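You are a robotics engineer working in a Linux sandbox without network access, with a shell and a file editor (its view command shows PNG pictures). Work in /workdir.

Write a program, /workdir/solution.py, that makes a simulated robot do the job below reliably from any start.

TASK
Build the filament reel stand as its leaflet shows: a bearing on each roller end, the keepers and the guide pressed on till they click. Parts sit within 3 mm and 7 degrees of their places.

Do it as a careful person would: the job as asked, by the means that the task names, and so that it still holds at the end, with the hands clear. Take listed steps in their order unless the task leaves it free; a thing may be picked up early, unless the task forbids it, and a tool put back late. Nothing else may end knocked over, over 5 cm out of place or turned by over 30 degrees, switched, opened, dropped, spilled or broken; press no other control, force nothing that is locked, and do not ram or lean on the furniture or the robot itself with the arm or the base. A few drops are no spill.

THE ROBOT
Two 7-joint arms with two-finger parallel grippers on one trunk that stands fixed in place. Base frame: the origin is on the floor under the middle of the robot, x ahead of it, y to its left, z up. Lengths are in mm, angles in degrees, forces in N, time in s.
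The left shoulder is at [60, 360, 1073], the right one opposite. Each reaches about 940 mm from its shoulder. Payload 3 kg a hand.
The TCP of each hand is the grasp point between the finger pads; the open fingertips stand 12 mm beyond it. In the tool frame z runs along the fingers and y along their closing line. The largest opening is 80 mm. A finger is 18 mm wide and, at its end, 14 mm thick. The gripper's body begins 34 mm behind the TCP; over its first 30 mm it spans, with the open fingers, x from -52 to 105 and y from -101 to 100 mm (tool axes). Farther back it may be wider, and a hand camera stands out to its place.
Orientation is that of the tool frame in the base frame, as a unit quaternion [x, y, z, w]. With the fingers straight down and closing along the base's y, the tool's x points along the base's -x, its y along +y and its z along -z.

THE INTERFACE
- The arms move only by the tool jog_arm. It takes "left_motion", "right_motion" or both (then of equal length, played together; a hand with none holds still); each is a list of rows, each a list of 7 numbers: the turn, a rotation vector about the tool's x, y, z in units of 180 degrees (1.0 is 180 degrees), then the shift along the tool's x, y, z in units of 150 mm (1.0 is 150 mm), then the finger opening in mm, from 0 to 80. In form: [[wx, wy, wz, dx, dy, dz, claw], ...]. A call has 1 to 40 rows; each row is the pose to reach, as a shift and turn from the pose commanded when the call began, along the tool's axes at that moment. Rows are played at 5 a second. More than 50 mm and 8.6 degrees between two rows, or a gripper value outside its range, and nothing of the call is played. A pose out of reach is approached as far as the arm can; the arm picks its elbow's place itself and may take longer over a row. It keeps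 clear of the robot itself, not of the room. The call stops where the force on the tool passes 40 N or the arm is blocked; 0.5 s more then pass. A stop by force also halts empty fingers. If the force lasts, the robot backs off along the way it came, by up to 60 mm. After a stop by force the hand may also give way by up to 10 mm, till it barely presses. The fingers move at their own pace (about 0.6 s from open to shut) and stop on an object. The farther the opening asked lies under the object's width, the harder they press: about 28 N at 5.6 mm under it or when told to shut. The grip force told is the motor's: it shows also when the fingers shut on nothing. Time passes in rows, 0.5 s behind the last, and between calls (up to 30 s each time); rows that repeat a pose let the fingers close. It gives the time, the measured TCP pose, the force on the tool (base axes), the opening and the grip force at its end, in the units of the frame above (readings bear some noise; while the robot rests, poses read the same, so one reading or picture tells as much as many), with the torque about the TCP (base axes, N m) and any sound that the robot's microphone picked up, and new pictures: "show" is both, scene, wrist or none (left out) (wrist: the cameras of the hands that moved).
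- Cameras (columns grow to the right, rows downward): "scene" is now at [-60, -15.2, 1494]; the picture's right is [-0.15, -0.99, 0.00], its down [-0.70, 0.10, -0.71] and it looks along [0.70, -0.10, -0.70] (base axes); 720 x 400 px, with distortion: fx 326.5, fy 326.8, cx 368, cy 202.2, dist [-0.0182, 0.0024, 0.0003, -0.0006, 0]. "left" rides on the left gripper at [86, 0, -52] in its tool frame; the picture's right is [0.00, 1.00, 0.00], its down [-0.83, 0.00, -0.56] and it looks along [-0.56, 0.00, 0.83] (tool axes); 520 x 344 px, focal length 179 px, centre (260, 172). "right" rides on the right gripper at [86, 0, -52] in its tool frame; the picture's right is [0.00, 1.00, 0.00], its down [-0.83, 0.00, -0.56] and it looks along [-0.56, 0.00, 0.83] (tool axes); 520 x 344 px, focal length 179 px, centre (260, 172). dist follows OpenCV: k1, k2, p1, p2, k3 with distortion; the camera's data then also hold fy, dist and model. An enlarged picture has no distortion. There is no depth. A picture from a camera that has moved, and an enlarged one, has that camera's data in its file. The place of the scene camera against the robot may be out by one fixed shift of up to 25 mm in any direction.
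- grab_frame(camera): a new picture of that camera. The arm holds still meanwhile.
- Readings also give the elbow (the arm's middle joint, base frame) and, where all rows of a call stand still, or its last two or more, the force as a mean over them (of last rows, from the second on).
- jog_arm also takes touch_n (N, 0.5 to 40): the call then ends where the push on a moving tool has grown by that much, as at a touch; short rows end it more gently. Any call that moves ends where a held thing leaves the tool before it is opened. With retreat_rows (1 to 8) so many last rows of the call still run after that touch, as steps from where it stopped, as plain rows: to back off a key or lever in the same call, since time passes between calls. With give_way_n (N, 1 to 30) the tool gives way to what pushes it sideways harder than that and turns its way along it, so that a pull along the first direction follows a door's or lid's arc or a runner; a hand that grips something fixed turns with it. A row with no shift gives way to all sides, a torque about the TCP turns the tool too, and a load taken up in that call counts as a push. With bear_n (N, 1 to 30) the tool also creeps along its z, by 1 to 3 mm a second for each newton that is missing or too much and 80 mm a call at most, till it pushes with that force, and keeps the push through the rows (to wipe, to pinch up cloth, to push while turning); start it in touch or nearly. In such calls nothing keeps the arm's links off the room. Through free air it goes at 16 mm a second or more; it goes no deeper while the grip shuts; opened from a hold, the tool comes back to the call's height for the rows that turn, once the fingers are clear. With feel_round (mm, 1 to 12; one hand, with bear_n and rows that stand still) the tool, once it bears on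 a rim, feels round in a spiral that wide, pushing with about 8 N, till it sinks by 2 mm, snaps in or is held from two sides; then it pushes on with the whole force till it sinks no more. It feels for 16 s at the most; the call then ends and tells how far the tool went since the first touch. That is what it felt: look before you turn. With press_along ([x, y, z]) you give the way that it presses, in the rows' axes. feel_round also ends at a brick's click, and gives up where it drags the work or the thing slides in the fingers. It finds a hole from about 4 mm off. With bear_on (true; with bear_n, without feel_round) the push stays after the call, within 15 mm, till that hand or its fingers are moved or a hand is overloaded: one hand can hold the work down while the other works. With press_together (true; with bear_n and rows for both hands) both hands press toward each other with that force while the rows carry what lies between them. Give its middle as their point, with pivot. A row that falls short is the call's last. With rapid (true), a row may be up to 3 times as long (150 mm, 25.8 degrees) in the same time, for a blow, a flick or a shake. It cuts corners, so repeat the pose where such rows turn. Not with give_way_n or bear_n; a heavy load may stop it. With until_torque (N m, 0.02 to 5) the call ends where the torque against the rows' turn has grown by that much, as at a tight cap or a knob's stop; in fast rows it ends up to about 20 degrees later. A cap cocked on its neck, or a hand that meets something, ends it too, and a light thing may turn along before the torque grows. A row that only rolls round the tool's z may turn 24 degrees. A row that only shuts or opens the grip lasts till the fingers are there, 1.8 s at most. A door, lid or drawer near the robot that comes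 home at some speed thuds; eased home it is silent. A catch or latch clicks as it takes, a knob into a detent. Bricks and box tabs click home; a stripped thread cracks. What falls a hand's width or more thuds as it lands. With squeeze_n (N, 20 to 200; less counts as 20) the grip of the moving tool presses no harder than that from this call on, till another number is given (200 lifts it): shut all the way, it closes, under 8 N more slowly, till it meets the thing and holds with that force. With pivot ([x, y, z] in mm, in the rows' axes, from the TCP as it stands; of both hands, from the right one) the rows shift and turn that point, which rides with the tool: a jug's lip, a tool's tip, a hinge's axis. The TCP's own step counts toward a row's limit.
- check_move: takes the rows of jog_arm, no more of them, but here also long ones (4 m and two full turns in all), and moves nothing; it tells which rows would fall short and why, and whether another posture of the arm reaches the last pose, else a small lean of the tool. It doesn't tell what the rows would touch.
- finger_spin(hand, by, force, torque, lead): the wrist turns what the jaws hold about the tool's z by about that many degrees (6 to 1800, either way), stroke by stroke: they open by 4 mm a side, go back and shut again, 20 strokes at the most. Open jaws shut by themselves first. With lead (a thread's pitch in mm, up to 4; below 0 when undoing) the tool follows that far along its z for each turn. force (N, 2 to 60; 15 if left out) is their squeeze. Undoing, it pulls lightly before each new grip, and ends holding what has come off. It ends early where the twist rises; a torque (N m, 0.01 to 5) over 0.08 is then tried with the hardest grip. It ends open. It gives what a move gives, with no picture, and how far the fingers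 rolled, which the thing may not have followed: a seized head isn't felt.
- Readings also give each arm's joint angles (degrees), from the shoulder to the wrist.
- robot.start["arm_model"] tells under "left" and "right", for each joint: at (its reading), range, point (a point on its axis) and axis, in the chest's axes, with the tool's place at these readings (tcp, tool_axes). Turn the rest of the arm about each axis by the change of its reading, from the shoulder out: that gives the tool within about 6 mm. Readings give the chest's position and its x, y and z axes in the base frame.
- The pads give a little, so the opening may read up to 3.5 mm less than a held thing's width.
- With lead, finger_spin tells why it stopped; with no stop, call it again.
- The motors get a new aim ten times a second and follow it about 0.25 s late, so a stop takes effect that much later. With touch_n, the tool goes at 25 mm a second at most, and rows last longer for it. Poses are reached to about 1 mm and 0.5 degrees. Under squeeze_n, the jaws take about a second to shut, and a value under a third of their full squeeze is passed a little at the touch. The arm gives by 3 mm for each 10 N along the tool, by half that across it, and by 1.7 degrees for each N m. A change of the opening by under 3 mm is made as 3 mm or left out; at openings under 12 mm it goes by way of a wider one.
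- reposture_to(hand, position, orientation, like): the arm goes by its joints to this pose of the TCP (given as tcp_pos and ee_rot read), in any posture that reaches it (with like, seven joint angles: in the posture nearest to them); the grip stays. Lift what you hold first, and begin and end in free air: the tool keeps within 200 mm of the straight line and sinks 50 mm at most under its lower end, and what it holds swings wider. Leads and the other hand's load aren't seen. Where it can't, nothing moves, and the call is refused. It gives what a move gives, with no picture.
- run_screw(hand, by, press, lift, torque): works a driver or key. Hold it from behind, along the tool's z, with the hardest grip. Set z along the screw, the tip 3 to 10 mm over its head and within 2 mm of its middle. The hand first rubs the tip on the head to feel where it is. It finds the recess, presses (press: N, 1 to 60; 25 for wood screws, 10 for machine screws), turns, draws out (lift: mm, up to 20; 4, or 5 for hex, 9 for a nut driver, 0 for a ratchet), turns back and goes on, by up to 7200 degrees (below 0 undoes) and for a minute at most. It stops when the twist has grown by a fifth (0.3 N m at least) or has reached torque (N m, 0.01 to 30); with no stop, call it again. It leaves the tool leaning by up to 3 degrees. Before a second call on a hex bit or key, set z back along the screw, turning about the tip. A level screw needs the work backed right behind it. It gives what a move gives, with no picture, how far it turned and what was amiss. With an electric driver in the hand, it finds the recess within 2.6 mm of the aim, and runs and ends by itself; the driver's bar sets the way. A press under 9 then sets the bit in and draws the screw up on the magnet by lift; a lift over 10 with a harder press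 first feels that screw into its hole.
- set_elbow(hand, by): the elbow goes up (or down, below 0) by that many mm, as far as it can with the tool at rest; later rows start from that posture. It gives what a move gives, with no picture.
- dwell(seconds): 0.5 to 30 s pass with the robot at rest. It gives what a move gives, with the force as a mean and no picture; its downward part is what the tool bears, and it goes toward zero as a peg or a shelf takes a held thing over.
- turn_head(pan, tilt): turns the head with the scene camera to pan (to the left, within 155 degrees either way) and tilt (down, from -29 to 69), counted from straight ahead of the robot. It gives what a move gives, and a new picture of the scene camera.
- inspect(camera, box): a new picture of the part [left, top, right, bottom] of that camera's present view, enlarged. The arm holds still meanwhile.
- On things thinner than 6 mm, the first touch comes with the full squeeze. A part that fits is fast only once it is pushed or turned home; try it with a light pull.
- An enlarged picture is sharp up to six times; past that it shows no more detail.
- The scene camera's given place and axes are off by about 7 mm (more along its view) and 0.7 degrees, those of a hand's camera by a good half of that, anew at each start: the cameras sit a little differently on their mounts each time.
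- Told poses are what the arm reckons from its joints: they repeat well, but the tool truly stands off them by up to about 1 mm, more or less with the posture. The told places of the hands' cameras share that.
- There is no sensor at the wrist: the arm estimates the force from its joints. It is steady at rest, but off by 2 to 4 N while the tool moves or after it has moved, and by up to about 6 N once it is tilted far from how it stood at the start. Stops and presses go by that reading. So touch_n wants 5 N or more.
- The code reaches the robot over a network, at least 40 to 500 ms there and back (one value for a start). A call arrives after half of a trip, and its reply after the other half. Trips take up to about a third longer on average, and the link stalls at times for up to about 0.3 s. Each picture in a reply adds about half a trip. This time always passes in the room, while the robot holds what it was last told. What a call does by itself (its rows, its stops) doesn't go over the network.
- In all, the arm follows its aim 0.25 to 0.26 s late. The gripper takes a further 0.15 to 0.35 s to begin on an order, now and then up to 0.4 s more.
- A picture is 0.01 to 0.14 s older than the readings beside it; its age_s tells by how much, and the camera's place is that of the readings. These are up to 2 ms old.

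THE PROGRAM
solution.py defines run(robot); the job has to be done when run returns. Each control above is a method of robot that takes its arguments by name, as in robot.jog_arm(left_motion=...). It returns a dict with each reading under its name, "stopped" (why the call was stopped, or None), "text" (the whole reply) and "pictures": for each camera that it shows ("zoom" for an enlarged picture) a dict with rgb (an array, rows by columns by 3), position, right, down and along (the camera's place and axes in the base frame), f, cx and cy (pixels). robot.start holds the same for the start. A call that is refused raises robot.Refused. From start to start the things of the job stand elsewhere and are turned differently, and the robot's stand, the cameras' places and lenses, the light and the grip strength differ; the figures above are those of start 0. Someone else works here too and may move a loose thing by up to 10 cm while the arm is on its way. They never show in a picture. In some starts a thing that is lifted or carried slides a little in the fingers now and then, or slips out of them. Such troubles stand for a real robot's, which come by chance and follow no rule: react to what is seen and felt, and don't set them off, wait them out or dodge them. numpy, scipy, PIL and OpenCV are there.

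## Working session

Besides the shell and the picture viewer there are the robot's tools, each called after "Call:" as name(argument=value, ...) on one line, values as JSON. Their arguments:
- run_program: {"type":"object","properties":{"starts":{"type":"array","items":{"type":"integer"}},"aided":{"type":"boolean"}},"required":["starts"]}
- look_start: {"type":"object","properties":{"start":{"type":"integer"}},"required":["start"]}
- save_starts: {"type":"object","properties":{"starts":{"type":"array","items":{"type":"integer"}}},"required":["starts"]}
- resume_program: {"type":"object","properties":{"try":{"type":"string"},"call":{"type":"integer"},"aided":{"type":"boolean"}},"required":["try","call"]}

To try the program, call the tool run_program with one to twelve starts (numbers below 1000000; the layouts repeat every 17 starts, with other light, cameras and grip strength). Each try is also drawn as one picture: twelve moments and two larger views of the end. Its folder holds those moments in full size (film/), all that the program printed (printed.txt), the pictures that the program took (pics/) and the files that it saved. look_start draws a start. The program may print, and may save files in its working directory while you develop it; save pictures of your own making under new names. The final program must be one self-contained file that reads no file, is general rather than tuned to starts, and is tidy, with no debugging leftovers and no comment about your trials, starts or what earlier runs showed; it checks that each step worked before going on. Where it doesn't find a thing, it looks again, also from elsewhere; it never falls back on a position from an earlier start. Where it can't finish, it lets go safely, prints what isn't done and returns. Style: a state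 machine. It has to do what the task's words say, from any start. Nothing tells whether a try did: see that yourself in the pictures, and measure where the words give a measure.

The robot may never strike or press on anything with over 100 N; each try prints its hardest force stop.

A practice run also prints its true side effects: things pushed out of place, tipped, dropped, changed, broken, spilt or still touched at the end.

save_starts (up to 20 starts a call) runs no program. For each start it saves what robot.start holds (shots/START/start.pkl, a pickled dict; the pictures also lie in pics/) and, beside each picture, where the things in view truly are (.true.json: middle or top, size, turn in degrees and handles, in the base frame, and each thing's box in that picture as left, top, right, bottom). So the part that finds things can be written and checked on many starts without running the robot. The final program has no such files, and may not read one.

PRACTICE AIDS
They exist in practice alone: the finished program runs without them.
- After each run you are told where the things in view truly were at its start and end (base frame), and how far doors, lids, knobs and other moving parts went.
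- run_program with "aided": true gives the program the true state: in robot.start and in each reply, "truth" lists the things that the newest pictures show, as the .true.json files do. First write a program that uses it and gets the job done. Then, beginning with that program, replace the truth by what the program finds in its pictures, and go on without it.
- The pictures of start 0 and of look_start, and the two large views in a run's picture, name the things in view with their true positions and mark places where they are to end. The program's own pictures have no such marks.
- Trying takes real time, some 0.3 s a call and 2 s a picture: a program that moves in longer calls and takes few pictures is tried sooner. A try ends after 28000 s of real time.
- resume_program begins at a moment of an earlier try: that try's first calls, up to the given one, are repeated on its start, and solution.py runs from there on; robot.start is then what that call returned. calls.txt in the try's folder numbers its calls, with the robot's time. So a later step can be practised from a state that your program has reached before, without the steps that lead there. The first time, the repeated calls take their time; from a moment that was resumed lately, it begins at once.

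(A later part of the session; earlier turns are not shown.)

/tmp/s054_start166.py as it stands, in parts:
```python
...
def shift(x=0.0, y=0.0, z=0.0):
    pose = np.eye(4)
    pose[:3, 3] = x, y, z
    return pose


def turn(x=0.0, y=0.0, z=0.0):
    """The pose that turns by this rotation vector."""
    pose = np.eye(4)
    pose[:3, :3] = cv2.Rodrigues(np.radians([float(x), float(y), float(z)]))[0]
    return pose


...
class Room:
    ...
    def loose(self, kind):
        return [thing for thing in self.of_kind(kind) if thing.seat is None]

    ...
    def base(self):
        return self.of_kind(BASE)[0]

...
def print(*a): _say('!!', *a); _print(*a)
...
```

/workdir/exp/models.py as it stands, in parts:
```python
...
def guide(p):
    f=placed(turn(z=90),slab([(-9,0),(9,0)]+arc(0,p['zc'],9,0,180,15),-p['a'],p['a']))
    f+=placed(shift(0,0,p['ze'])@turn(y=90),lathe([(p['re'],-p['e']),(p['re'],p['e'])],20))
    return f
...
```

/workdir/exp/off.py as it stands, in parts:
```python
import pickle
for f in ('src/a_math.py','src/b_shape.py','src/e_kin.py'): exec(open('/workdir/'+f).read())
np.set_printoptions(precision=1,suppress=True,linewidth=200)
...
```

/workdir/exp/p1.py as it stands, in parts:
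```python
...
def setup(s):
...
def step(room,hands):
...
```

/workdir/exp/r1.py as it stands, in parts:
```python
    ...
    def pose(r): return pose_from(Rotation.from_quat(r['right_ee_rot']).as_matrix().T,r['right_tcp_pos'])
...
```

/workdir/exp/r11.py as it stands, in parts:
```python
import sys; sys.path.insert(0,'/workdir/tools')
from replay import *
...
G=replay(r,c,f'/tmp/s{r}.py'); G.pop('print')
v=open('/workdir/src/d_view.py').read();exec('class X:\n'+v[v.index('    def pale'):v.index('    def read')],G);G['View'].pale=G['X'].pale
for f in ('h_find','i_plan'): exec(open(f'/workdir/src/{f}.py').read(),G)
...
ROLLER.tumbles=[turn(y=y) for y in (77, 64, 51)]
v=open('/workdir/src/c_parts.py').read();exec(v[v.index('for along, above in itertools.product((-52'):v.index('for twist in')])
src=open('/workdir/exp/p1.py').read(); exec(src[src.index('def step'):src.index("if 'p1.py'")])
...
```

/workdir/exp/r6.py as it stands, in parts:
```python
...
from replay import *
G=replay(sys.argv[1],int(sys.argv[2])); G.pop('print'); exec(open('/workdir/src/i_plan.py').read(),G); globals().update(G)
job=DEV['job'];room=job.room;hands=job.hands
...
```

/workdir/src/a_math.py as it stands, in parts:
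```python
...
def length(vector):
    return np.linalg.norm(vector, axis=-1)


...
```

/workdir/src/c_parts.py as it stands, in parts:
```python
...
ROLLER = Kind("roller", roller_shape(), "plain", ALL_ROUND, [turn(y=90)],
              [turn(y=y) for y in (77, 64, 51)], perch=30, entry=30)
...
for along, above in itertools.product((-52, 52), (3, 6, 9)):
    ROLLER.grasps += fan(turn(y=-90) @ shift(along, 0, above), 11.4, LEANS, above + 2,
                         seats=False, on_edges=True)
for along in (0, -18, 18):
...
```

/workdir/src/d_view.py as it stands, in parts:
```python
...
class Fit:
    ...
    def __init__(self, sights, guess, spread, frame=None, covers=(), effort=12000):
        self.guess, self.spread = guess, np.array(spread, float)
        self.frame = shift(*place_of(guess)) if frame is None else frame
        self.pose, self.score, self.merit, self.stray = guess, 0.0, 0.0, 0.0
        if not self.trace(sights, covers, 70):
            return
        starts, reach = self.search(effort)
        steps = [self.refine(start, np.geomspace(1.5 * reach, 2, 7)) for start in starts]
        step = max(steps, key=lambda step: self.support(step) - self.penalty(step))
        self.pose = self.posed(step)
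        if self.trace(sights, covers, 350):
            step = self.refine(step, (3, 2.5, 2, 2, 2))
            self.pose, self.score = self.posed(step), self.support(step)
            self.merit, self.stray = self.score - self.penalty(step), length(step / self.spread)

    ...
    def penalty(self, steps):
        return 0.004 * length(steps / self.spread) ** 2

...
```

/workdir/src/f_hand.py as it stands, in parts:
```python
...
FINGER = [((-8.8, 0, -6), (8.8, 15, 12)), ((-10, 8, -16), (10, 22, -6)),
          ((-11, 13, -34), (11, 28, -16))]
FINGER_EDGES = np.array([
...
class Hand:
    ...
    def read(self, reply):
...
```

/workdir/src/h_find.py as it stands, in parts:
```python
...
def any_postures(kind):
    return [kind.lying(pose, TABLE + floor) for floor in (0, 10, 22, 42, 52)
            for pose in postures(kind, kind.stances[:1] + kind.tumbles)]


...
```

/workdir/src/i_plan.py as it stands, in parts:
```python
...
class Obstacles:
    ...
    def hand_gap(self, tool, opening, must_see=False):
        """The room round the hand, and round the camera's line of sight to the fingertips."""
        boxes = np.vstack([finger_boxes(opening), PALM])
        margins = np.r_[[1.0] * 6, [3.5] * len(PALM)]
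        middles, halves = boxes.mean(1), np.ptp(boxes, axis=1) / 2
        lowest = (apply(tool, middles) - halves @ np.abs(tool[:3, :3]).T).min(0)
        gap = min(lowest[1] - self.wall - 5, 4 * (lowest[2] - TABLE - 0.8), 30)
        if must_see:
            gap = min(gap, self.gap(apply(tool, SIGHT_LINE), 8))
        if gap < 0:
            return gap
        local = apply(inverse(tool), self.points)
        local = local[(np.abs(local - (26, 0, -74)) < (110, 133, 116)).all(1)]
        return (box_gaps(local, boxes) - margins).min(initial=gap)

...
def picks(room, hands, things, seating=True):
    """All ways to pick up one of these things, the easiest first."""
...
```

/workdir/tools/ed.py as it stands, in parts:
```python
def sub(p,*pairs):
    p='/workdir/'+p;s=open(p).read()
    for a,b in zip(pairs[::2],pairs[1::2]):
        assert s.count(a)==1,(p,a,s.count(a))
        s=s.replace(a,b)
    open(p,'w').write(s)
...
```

Call:
run_program(starts=[162,166,168,172,173,174])

```text
start 162: the program ran to its end; ended at 571 s after 220 calls; force stops 0; side effects: none; picture: runs/055_start162/film.png
truly, at the start (base frame, mm): reel stand base middle [649.0, -92.0, 751.0], turned -89.0 degrees; side cheek middle [750.0, -59.0, 764.0], turned -87.0 degrees; side cheek middle [738.0, -257.0, 764.0], turned -6.0 degrees; reel roller middle [812.0, 161.0, 770.0], turned -91.0 degrees; black-sealed bearing middle [645.0, 160.0, 761.0], turned -91.0 degrees; black-sealed bearing middle [644.0, 96.0, 761.0], turned -91.0 degrees; reel roller middle [811.0, 91.0, 770.0], turned -91.0 degrees; black-sealed bearing middle [700.0, 159.0, 761.0], turned -91.0 degrees; black-sealed bearing middle [699.0, 95.0, 761.0], turned -91.0 degrees; guide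 post middle [554.0, -118.0, 767.0], turned -154.0 degrees; bearing keeper middle [665.0, -325.0, 761.0], turned 7.0 degrees; bearing keeper middle [671.0, -372.0, 761.0], turned 7.0 degrees; filament guide middle [797.0, -196.0, 754.0], turned -74.0 degrees; roller parts board middle [750.0, 126.0, 752.0], turned -91.0 degrees; keeper board middle [668.0, -350.0, 750.0], turned -83.0 degrees; sun gear middle [827.0, 408.0, 780.0], turned -90.0 degrees
truly, at the end (base frame, mm): reel stand base middle [638.0, -222.0, 751.0], turned -179.0 degrees; side cheek middle [655.0, -270.0, 772.0], turned -179.0 degrees; side cheek middle [654.0, -174.0, 772.0], turned 1.0 degrees; reel roller middle [646.0, -222.0, 757.0], turned -79.0 degrees; black-sealed bearing middle [645.0, 160.0, 761.0], turned -91.0 degrees; black-sealed bearing middle [644.0, 96.0, 761.0], turned -91.0 degrees; reel roller middle [811.0, 91.0, 770.0], turned -91.0 degrees; black-sealed bearing middle [700.0, 159.0, 761.0], turned -91.0 degrees; black-sealed bearing middle [699.0, 95.0, 761.0], turned -91.0 degrees; guide post middle [554.0, -118.0, 767.0], turned -154.0 degrees; bearing keeper middle [665.0, -325.0, 761.0], turned 7.0 degrees; bearing keeper middle [671.0, -372.0, 761.0], turned 7.0 degrees; filament guide middle [797.0, -196.0, 754.0], turned -74.0 degrees
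Setback: (test drop roller 0.81)
Not done, still to be fitted: 2 x roller, 4 x bearing, 2 x keeper, 1 x post, 1 x guide
real 1060s cpu 354s

start 166: the program ran to its end; ended at 351 s after 206 calls; force stops 0; side effects: none; picture: runs/055_start166/film.png
truly, at the start (base frame, mm): reel stand base middle [690.0, -86.0, 751.0], turned 166.0 degrees; side cheek middle [860.0, -68.0, 764.0], turned -90.0 degrees; side cheek middle [739.0, -229.0, 764.0], turned -16.0 degrees; reel roller middle [777.0, 186.0, 770.0], turned -79.0 degrees; black-sealed bearing middle [614.0, 151.0, 761.0], turned -79.0 degrees; black-sealed bearing middle [626.0, 88.0, 761.0], turned -79.0 degrees; reel roller middle [791.0, 117.0, 770.0], turned -79.0 degrees; black-sealed bearing middle [668.0, 161.0, 761.0], turned -79.0 degrees; black-sealed bearing middle [680.0, 99.0, 761.0], turned -79.0 degrees; guide post middle [623.0, -226.0, 767.0], turned 170.0 degrees; bearing keeper middle [666.0, -356.0, 761.0], turned -26.0 degrees; bearing keeper middle [645.0, -399.0, 761.0], turned -26.0 degrees; filament guide middle [884.0, -361.0, 754.0], turned -144.0 degrees; roller parts board middle [723.0, 139.0, 752.0], turned -79.0 degrees; keeper board middle [655.0, -379.0, 750.0], turned -116.0 degrees; sun gear middle [827.0, 408.0, 780.0], turned -90.0 degrees
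truly, at the end (base frame, mm): reel stand base middle [662.0, -94.0, 751.0], turned 179.0 degrees; side cheek middle [680.0, -46.0, 771.0], turned -1.0 degrees; side cheek middle [679.0, -143.0, 771.0], turned 179.0 degrees; reel roller middle [734.0, -96.0, 774.0], turned -1.0 degrees; black-sealed bearing middle [614.0, 151.0, 761.0], turned -79.0 degrees; black-sealed bearing middle [626.0, 88.0, 761.0], turned -79.0 degrees; reel roller middle [624.0, -95.0, 774.0], turned -1.0 degrees; black-sealed bearing middle [668.0, 161.0, 761.0], turned -79.0 degrees; black-sealed bearing middle [680.0, 99.0, 761.0], turned -79.0 degrees; guide post middle [623.0, -226.0, 767.0], turned 170.0 degrees; bearing keeper middle [666.0, -356.0, 761.0], turned -26.0 degrees; bearing keeper middle [645.0, -399.0, 761.0], turned -26.0 degrees; filament guide middle [884.0, -361.0, 754.0], turned -144.0 degrees
Setback: (test drop roller 0.92)
Setback: (test drop roller 0.81)
Not done, still to be fitted: 4 x bearing, 2 x keeper, 1 x post, 1 x guide
real 631s cpu 72s

start 168: the program ran to its end; ended at 285 s after 171 calls; force stops 0; side effects: none; picture: runs/055_start168/film.png
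truly, at the start (base frame, mm): reel stand base middle [686.0, -123.0, 751.0], turned 175.0 degrees; side cheek middle [860.0, -26.0, 764.0], turned -103.0 degrees; side cheek middle [709.0, -309.0, 764.0], turned 14.0 degrees; reel roller middle [738.0, 160.0, 770.0], turned -86.0 degrees; black-sealed bearing middle [571.0, 145.0, 761.0], turned -86.0 degrees; black-sealed bearing middle [576.0, 81.0, 761.0], turned -86.0 degrees; reel roller middle [743.0, 90.0, 770.0], turned -86.0 degrees; black-sealed bearing middle [626.0, 149.0, 761.0], turned -86.0 degrees; black-sealed bearing middle [631.0, 85.0, 761.0], turned -86.0 degrees; guide post middle [843.0, -222.0, 767.0], turned -86.0 degrees; bearing keeper middle [733.0, -382.0, 761.0], turned -8.0 degrees; bearing keeper middle [726.0, -429.0, 761.0], turned -8.0 degrees; filament guide middle [907.0, -335.0, 754.0], turned -82.0 degrees; roller parts board middle [679.0, 121.0, 752.0], turned -86.0 degrees; keeper board middle [730.0, -407.0, 750.0], turned -98.0 degrees; sun gear middle [827.0, 408.0, 780.0], turned -90.0 degrees
truly, at the end (base frame, mm): reel stand base middle [685.0, -123.0, 751.0], turned 175.0 degrees; side cheek middle [706.0, -76.0, 771.0], turned -5.0 degrees; side cheek middle [697.0, -172.0, 771.0], turned 175.0 degrees; reel roller middle [757.0, -129.0, 774.0], turned 175.0 degrees; black-sealed bearing middle [571.0, 145.0, 761.0], turned -86.0 degrees; black-sealed bearing middle [576.0, 81.0, 761.0], turned -86.0 degrees; reel roller middle [647.0, -119.0, 774.0], turned -5.0 degrees; black-sealed bearing middle [626.0, 149.0, 761.0], turned -86.0 degrees; black-sealed bearing middle [631.0, 85.0, 761.0], turned -86.0 degrees; guide post middle [843.0, -222.0, 767.0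], turned -86.0 degrees; bearing keeper middle [733.0, -382.0, 761.0], turned -8.0 degrees; bearing keeper middle [726.0, -429.0, 761.0], turned -8.0 degrees; filament guide middle [907.0, -335.0, 754.0], turned -82.0 degrees
Setback: (test drop roller 0.81)
Setback: (test drop roller 0.82)
Not done, still to be fitted: 4 x bearing, 2 x keeper, 1 x post, 1 x guide
real 493s cpu 27s

start 172: the program ran to its end; ended at 281 s after 180 calls; force stops 0; side effects: none; picture: runs/055_start172/film.png
truly, at the start (base frame, mm): reel stand base middle [702.0, -88.0, 751.0], turned 58.0 degrees; side cheek middle [873.0, -123.0, 764.0], turned -107.0 degrees; side cheek middle [671.0, -256.0, 764.0], turned 4.0 degrees; reel roller middle [826.0, 189.0, 770.0], turned -81.0 degrees; black-sealed bearing middle [661.0, 160.0, 761.0], turned -81.0 degrees; black-sealed bearing middle [671.0, 97.0, 761.0], turned -81.0 degrees; reel roller middle [837.0, 119.0, 770.0], turned -81.0 degrees; black-sealed bearing middle [716.0, 169.0, 761.0], turned -81.0 degrees; black-sealed bearing middle [725.0, 105.0, 761.0], turned -81.0 degrees; guide post middle [567.0, -45.0, 767.0], turned 179.0 degrees; bearing keeper middle [645.0, -338.0, 761.0], turned -12.0 degrees; bearing keeper middle [635.0, -385.0, 761.0], turned -12.0 degrees; filament guide middle [767.0, -338.0, 754.0], turned 28.0 degrees; keeper board middle [640.0, -363.0, 750.0], turned -102.0 degrees; roller parts board middle [770.0, 145.0, 752.0], turned -81.0 degrees
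truly, at the end (base frame, mm): reel stand base middle [703.0, -87.0, 751.0], turned 58.0 degrees; side cheek middle [734.0, -127.0, 771.0], turned -122.0 degrees; side cheek middle [653.0, -75.0, 771.0], turned 58.0 degrees; reel roller middle [723.0, -54.0, 774.0], turned 58.0 degrees; black-sealed bearing middle [661.0, 160.0, 761.0], turned -81.0 degrees; black-sealed bearing middle [671.0, 97.0, 761.0], turned -81.0 degrees; reel roller middle [665.0, -147.0, 774.0], turned -122.0 degrees; black-sealed bearing middle [716.0, 169.0, 761.0], turned -81.0 degrees; black-sealed bearing middle [725.0, 105.0, 761.0], turned -81.0 degrees; guide post middle [567.0, -45.0, 767.0], turned 179.0 degrees; bearing keeper middle [645.0, -338.0, 761.0], turned -12.0 degrees; bearing keeper middle [635.0, -385.0, 761.0], turned -12.0 degrees; filament guide middle [767.0, -338.0, 754.0], turned 28.0 degrees
Setback: (test drop roller 0.87)
Setback: (test drop roller 0.83)
Not done, still to be fitted: 4 x bearing, 2 x keeper, 1 x post, 1 x guide
real 464s cpu 31s

start 173: the program ran to its end; ended at 695 s after 442 calls; force stops 0; side effects: none; picture: runs/055_start173/film.png
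truly, at the start (base frame, mm): reel stand base middle [654.0, -179.0, 751.0], turned -54.0 degrees; side cheek middle [878.0, -158.0, 764.0], turned -112.0 degrees; side cheek middle [622.0, -348.0, 764.0], turned 16.0 degrees; reel roller middle [755.0, 90.0, 770.0], turned -93.0 degrees; black-sealed bearing middle [588.0, 95.0, 761.0], turned -93.0 degrees; black-sealed bearing middle [585.0, 31.0, 761.0], turned -93.0 degrees; reel roller middle [752.0, 20.0, 770.0], turned -93.0 degrees; black-sealed bearing middle [643.0, 92.0, 761.0], turned -93.0 degrees; black-sealed bearing middle [640.0, 28.0, 761.0], turned -93.0 degrees; guide post middle [866.0, -287.0, 767.0], turned 113.0 degrees; bearing keeper middle [680.0, -425.0, 761.0], turned 7.0 degrees; bearing keeper middle [685.0, -472.0, 761.0], turned 7.0 degrees; filament guide middle [815.0, -522.0, 754.0], turned -115.0 degrees; keeper board middle [683.0, -450.0, 750.0], turned -83.0 degrees; roller parts board middle [691.0, 58.0, 752.0], turned -93.0 degrees
truly, at the end (base frame, mm): reel stand base middle [651.0, -180.0, 751.0], turned -52.0 degrees; side cheek middle [678.0, -137.0, 771.0], turned -52.0 degrees; side cheek middle [602.0, -196.0, 771.0], turned 128.0 degrees; reel roller middle [674.0, -209.0, 774.0], turned 128.0 degrees; black-sealed bearing middle [588.0, 95.0, 761.0], turned -93.0 degrees; black-sealed bearing middle [585.0, 31.0, 761.0], turned -93.0 degrees; reel roller middle [606.0, -123.0, 774.0], turned 128.0 degrees; black-sealed bearing middle [643.0, 92.0, 761.0], turned -93.0 degrees; black-sealed bearing middle [640.0, 28.0, 761.0], turned -93.0 degrees; guide post middle [866.0, -287.0, 767.0], turned 113.0 degrees; bearing keeper middle [680.0, -425.0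, 761.0], turned 7.0 degrees; bearing keeper middle [685.0, -472.0, 761.0], turned 7.0 degrees; filament guide middle [815.0, -522.0, 754.0], turned -115.0 degrees
Setback: the cheek left the right hand
Setback: (test drop roller 0.92)
Setback: the roller does not go home
Setback: the roller does not go home
Setback: the stand is not where it was
Setback: the roller does not go home
Setback: (test drop roller 0.92)
Not done, still to be fitted: 4 x bearing, 2 x keeper, 1 x post, 1 x guide
real 1227s cpu 83s

start 174: the program ran to its end; ended at 541 s after 352 calls; force stops 0; side effects: none; picture: runs/055_start174/film.png
truly, at the start (base frame, mm): reel stand base middle [670.0, -64.0, 751.0], turned -116.0 degrees; side cheek middle [877.0, -93.0, 764.0], turned -109.0 degrees; side cheek middle [753.0, -285.0, 764.0], turned -2.0 degrees; reel roller middle [813.0, 196.0, 770.0], turned -88.0 degrees; black-sealed bearing middle [646.0, 188.0, 761.0], turned -88.0 degrees; black-sealed bearing middle [648.0, 124.0, 761.0], turned -88.0 degrees; reel roller middle [815.0, 126.0, 770.0], turned -88.0 degrees; black-sealed bearing middle [701.0, 190.0, 761.0], turned -88.0 degrees; black-sealed bearing middle [703.0, 126.0, 761.0], turned -88.0 degrees; guide post middle [779.0, -249.0, 767.0], turned 125.0 degrees; bearing keeper middle [689.0, -367.0, 761.0], turned 18.0 degrees; bearing keeper middle [703.0, -413.0, 761.0], turned 18.0 degrees; filament guide middle [898.0, -272.0, 754.0], turned 20.0 degrees; roller parts board middle [752.0, 159.0, 752.0], turned -88.0 degrees; keeper board middle [696.0, -392.0, 750.0], turned -72.0 degrees
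truly, at the end (base frame, mm): reel stand base middle [670.0, -64.0, 751.0], turned -116.0 degrees; side cheek middle [721.0, -70.0, 772.0], turned -116.0 degrees; side cheek middle [634.0, -28.0, 771.0], turned 64.0 degrees; reel roller middle [701.0, 0.0, 789.0], turned 68.0 degrees; black-sealed bearing middle [646.0, 188.0, 761.0], turned -88.0 degrees; black-sealed bearing middle [648.0, 124.0, 761.0], turned -88.0 degrees; reel roller middle [654.0, -99.0, 774.0], turned -116.0 degrees; black-sealed bearing middle [701.0, 190.0, 761.0], turned -88.0 degrees; black-sealed bearing middle [703.0, 126.0, 761.0], turned -88.0 degrees; guide post middle [779.0, -249.0, 767.0], turned 125.0 degrees; bearing keeper middle [689.0, -367.0, 761.0], turned 18.0 degrees; bearing keeper middle [703.0, -413.0, 761.0], turned 18.0 degrees; filament guide middle [898.0, -272.0, 754.0], turned 20.0 degrees
Setback: (test drop roller 0.83)
Setback: (test drop roller 0.92)
Setback: no roller is found that can be fitted
Setback: no roller is found that can be fitted
Setback: no roller is found that can be fitted
Not done, still to be fitted: 1 x roller, 4 x bearing, 2 x keeper, 1 x post, 1 x guide
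real 926s cpu 76s
```

```bash
cd /workdir; f(){ grep -v '~' runs/055_start$1/log.txt | grep -A400 "test drop roller $2" | grep 'spot\|== [tdr][ra]\|STOP\|!!\|closed' | grep -v 'r 0 0' | head -$3 | sed -E 's/ +/ /g' | cut -c1-110; }; f 162 0.81 8; f 173 0.92 9; f 174 0.92 6
```

```text
!! Setback: (test drop roller 0.81)
c92 spot roller 1.8 0.84 [658.81 -80.36 756.94] [-1. -0.03 -0. ]
c92 == drag cheek right at[601. -76. 783.] lean0 cost0.0 to[ 654. -222. 740. 0. 0. 180.] t138
c98 closed 11.4
c111 spot roller 1.8 0.82 [ 672.3 -222.59 757.04] [-1. 0.02 -0. ]
c111 == rake roller right at[ 672. -223. 783.] lean0 cost0.0 to[ 663. -220. 757. -8. 90. 8.] t182
c126 spot roller 1.68 0.76 [ 663.42 -221.67 756.61] [-1. -0.06 -0. ]
c126 == rake roller right at[ 663. -222. 783.] lean0 cost0.0 to[ 653. -222. 757. -9. 90. 9.] t234
!! Setback: (test drop roller 0.92)
c140 spot roller 1.08 0.22 [ 611.09 -122.71 773.36] [-0.99 0.01 0.1 ]
c145 spot roller 1.06 0.24 [ 614.4 -120.07 772.29] [-1. -0.01 -0.02]
c152 spot roller 0.85 0.17 [930.51 333.21 779.44] [-0.73 0.06 0.68]
c159 spot roller 1.39 0.41 [ 615. -124.47 789.89] [-1. -0.08 -0.02]
c163 spot roller 0.74 0.15 [ 610.14 -116.62 772.7 ] [-1. 0.01 -0.03]
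c196 spot roller 1.11 0.21 [ 605.38 -116.67 777.88] [-1. 0.01 -0.06]
c214 spot roller 1.05 0.28 [ 615.86 -113.13 773.5 ] [-1. -0.03 -0.03]
c219 spot roller 1.0 0.13 [ 613.4 -122.88 775.33] [-1. -0.01 0.03]
!! Setback: (test drop roller 0.92)
c137 spot roller 1.11 0.28 [701.01 4.52 777.93] [-1. 0.02 0.02]
c141 spot roller 1.13 0.24 [706.1 3.65 776.68] [-1. 0.03 -0.02]
c150 spot roller 1.21 0.31 [701.34 -0.65 781.2 ] [-0.99 -0.02 -0.15]
c163 spot roller 1.26 0.34 [698.16 -5.39 782.75] [-0.98 0.02 -0.2 ]
c174 spot roller 1.26 0.33 [706.65 2.22 779.19] [-0.98 -0.01 -0.18]
```

```bash
cd /workdir && python - <<'E'
import sys; sys.path.insert(0,'tools')
from ed import *
sub('src/h_find.py','for floor in (0, 10, 22, 42, 52)','for floor in (0, 10, 21, 32, 42, 52)')
sub('src/f_hand.py','''          ((-11, 13, -34), (11, 28, -16))]''','''          ((-11, 13, -23), (11, 25.5, -16)), ((-11, 13, -34), (11, 28, -23))]''')
sub('src/i_plan.py','[1.0] * 6','[1.0] * 2 * len(FINGER)')
sub('src/c_parts.py','''above + 2,
                         seats=False, on_edges=True)''','''above + 2,
                         seats=False, on_edges=True, spare=5)''')
E
cat > exp/p8.py <<'E'
exec(open('/workdir/exp/p1.py').read())
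room,hands=setup(16)
for i in range(2): step(room,hands)
th=room.loose(ROLLER)[0]
for x,y,a in ((0,0,0),(5,5,0),(-8,0,8),(-18,0,10),(8,2,5),(-15,-5.5,23)):
    th.pose=room.base.pose@shift(x,y,17+4*(a>20))@turn(z=a)@turn(y=90);t=time.time();ps=picks(room,hands,[th],False);print(x,y,a,len(ps),{p.grasp.width for p in ps},round(time.time()-t,1))
E
timeout 500 python exp/p8.py; grep -h "closed [0-9]\.\|closed 10\.[0-6]" runs/055*/log.txt | head -3
```

```text
0 0 0 20 {11.4} 4.6
5 5 0 6 {11.4} 4.7
-8 0 8 0 set() 4.8
-18 0 10 1 {11.4} 4.6
8 2 5 8 {11.4} 4.5
-15 -5.5 23 0 set() 5.0
c105 closed 10.2
```

```bash
cd /workdir && grep -A8 "closed 10.2" runs/055*/log.txt | grep -v '~' | sed -E 's/ +/ /g' | cut -c6-150; cat tools/final.py; python tools/final.py; wc -l solution.py; grep -n "note(\|DEV\|test drop\|start [0-9]" solution.py | head
```

```text
055_start166/log.txt:c105 closed 10.2
055_start166/log.txt-c105 == set_down t174
055_start166/log.txt-c111 load roller #101 s0.74 m0.74 at[ 709.2 -245.3 799.8] d[-0.22 0. -0.14 0.02 3.62 0.34]
055_start166/log.txt-c114 stood -0.03
055_start166/log.txt-c117 == review t195
import glob,ast
text=''.join(open(f).read() for f in sorted(glob.glob('/workdir/src/*.py')))
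drop=set()
for n in ast.walk(ast.parse(text)):
    if isinstance(n,ast.Expr) and isinstance(n.value,ast.Call) and getattr(n.value.func,'id','')=='note':
        drop|=set(range(n.lineno,n.end_lineno+1))
lines=[l for i,l in enumerate(text.splitlines(),1) if i not in drop]
out='\n'.join(lines)+'\n'
compile(out,'solution.py','exec'); assert 'note(' not in out
open('/workdir/solution.py','w').write(out)
for i,l in enumerate(lines,1):
    if len(l)>100: print(i,len(l),l)
print(len(lines),'lines')
2517 lines
2517 solution.py
```

```bash
cd /workdir && head -32 solution.py; python - <<'E'
import ast,collections
t=ast.parse(open('solution.py').read())
loads=collections.Counter()
for n in ast.walk(t):
    if isinstance(n,ast.Name) and isinstance(n.ctx,ast.Load): loads[n.id]+=1
    if isinstance(n,ast.Attribute) and isinstance(n.ctx,ast.Load): loads[n.attr]+=1
for n in ast.walk(t):
    if isinstance(n,(ast.FunctionDef,ast.ClassDef)) and not loads[n.name] and not n.name.startswith('__'): print('def',n.name)
    if isinstance(n,ast.Attribute) and isinstance(n.ctx,ast.Store) and not loads[n.attr]: print('attr',n.attr,n.lineno)
    if isinstance(n,ast.Name) and isinstance(n.ctx,ast.Store) and not loads[n.id] and n.id!='_': print('name',n.id,n.lineno)
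    if isinstance(n,(ast.Import,ast.ImportFrom)):
        for a in n.names:
            if not loads[a.asname or a.name]: print('import',a.name)
    if isinstance(n,ast.FunctionDef):
        L={m.id for m in ast.walk(n) if isinstance(m,ast.Name) and isinstance(m.ctx,ast.Load)}
        for m in ast.walk(n):
            if isinstance(m,ast.Name) and isinstance(m.ctx,ast.Store) and m.id not in L and m.id!='_': print('local',n.name,m.id)
        for a in n.args.args:
            if a.arg not in L and a.arg!='self': print('arg',n.name,a.arg)
import builtins
defined={n.id for n in ast.walk(t) if isinstance(n,ast.Name) and isinstance(n.ctx,ast.Store)}|{n.name for n in ast.walk(t) if isinstance(n,(ast.FunctionDef,ast.ClassDef,ast.ExceptHandler))}|{n.arg for n in ast.walk(t) if isinstance(n,ast.arg)}|{a.asname or a.name for n in ast.walk(t) if isinstance(n,(ast.Import,ast.ImportFrom)) for a in n.names}|set(dir(builtins))
print({n.id for n in ast.walk(t) if isinstance(n,ast.Name)}-defined)
E
```

```text
"""Builds the filament reel stand: cheeks, rollers, bearings, keepers, post and guide."""

import collections
import copy
import functools
import itertools
from dataclasses import dataclass, field, replace

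import cv2
import numpy as np
from scipy.spatial import cKDTree
from scipy.spatial.transform import Rotation


# ---------------------------------------------------------------- poses (4 x 4; mm and degrees)

def shift(x=0.0, y=0.0, z=0.0):
    pose = np.eye(4)
    pose[:3, 3] = x, y, z
    return pose


def turn(x=0.0, y=0.0, z=0.0):
    """The pose that turns by this rotation vector."""
    pose = np.eye(4)
    pose[:3, :3] = cv2.Rodrigues(np.radians([float(x), float(y), float(z)]))[0]
    return pose


def inverse(pose):
    back = np.eye(4)
    back[:3, :3] = pose[:3, :3].T
arg hides eye
attr stray 748
attr stray 758
set()
```

```bash
cd /workdir && python - <<'E'
import sys; sys.path.insert(0,'tools')
from ed import *
sub('src/d_view.py','self.pose, self.score, self.merit, self.stray = guess, 0.0, 0.0, 0.0','self.pose, self.score, self.merit = guess, 0.0, 0.0',
'self.merit, self.stray = self.score - self.penalty(step), length(step / self.spread)','self.merit = self.score - self.penalty(step)')
E
grep -n "\.pixel_length" src/*.py | cut -c1-140; sed -i '/self.pixel_length = sum(outline.pixel_length/d' src/d_view.py
python - <<'E'
import sys; sys.path.insert(0,'/workdir/tools')
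from ed import *
sub('src/a_math.py','''"""Builds the filament reel stand: cheeks, rollers, bearings, keepers, post and guide."""''','''"""Builds the filament reel stand: cheeks, rollers, bearings, keepers, post and guide.

The parts are found by fitting models of them to the edges in the hand cameras' pictures. Each is
picked up, lined up by sight, seated by touch and then looked at. The state machine is at the end.
"""''')
E
(timeout 570 python exp/p1.py 0 1 2 3 4 5 6 7 8 | awk '{printf "%s %s %s; ", $1,$(NF-1),$NF}') & (timeout 570 python exp/p1.py 9 10 11 12 13 14 15 16 | awk '{printf "%s %s %s; ", $1,$(NF-1),$NF}'); wait; python tools/final.py; cp solution.py exp/final_v2.py
```

```text
src/d_view.py:133:        self.pixel_length = 2.5 * len(seen) * len(inside) / max(1, len(tried))
src/d_view.py:194:        self.outlines = [outline for outline in outlines if outline.pixel_length > 30]
src/d_view.py:195:        self.pixel_length = sum(outline.pixel_length for outline in self.outlines)
src/h_find.py:57:        if fills[0] > 0.4 and all(outline.pixel_length > 30 for outline in outlines):
0 guR0/1 18s; 1 guR0/0 18s; 2 guR0/0 18s; 3 guR0/2 16s; 4 guR30/3 17s; 5 guR0/3 17s; 6 guR0/0 16s; 7 guR20/4 16s; 8 guR10/1 10s; 9 guR0/0 36s; 10 guR20/2 17s; 11 guR0/0 16s; 12 guR0/0 25s; 13 guR30/3 25s; 14 guR0/2 16s; 15 guR30/5 14s; 16 guR30/5 22s; 2520 lines
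```

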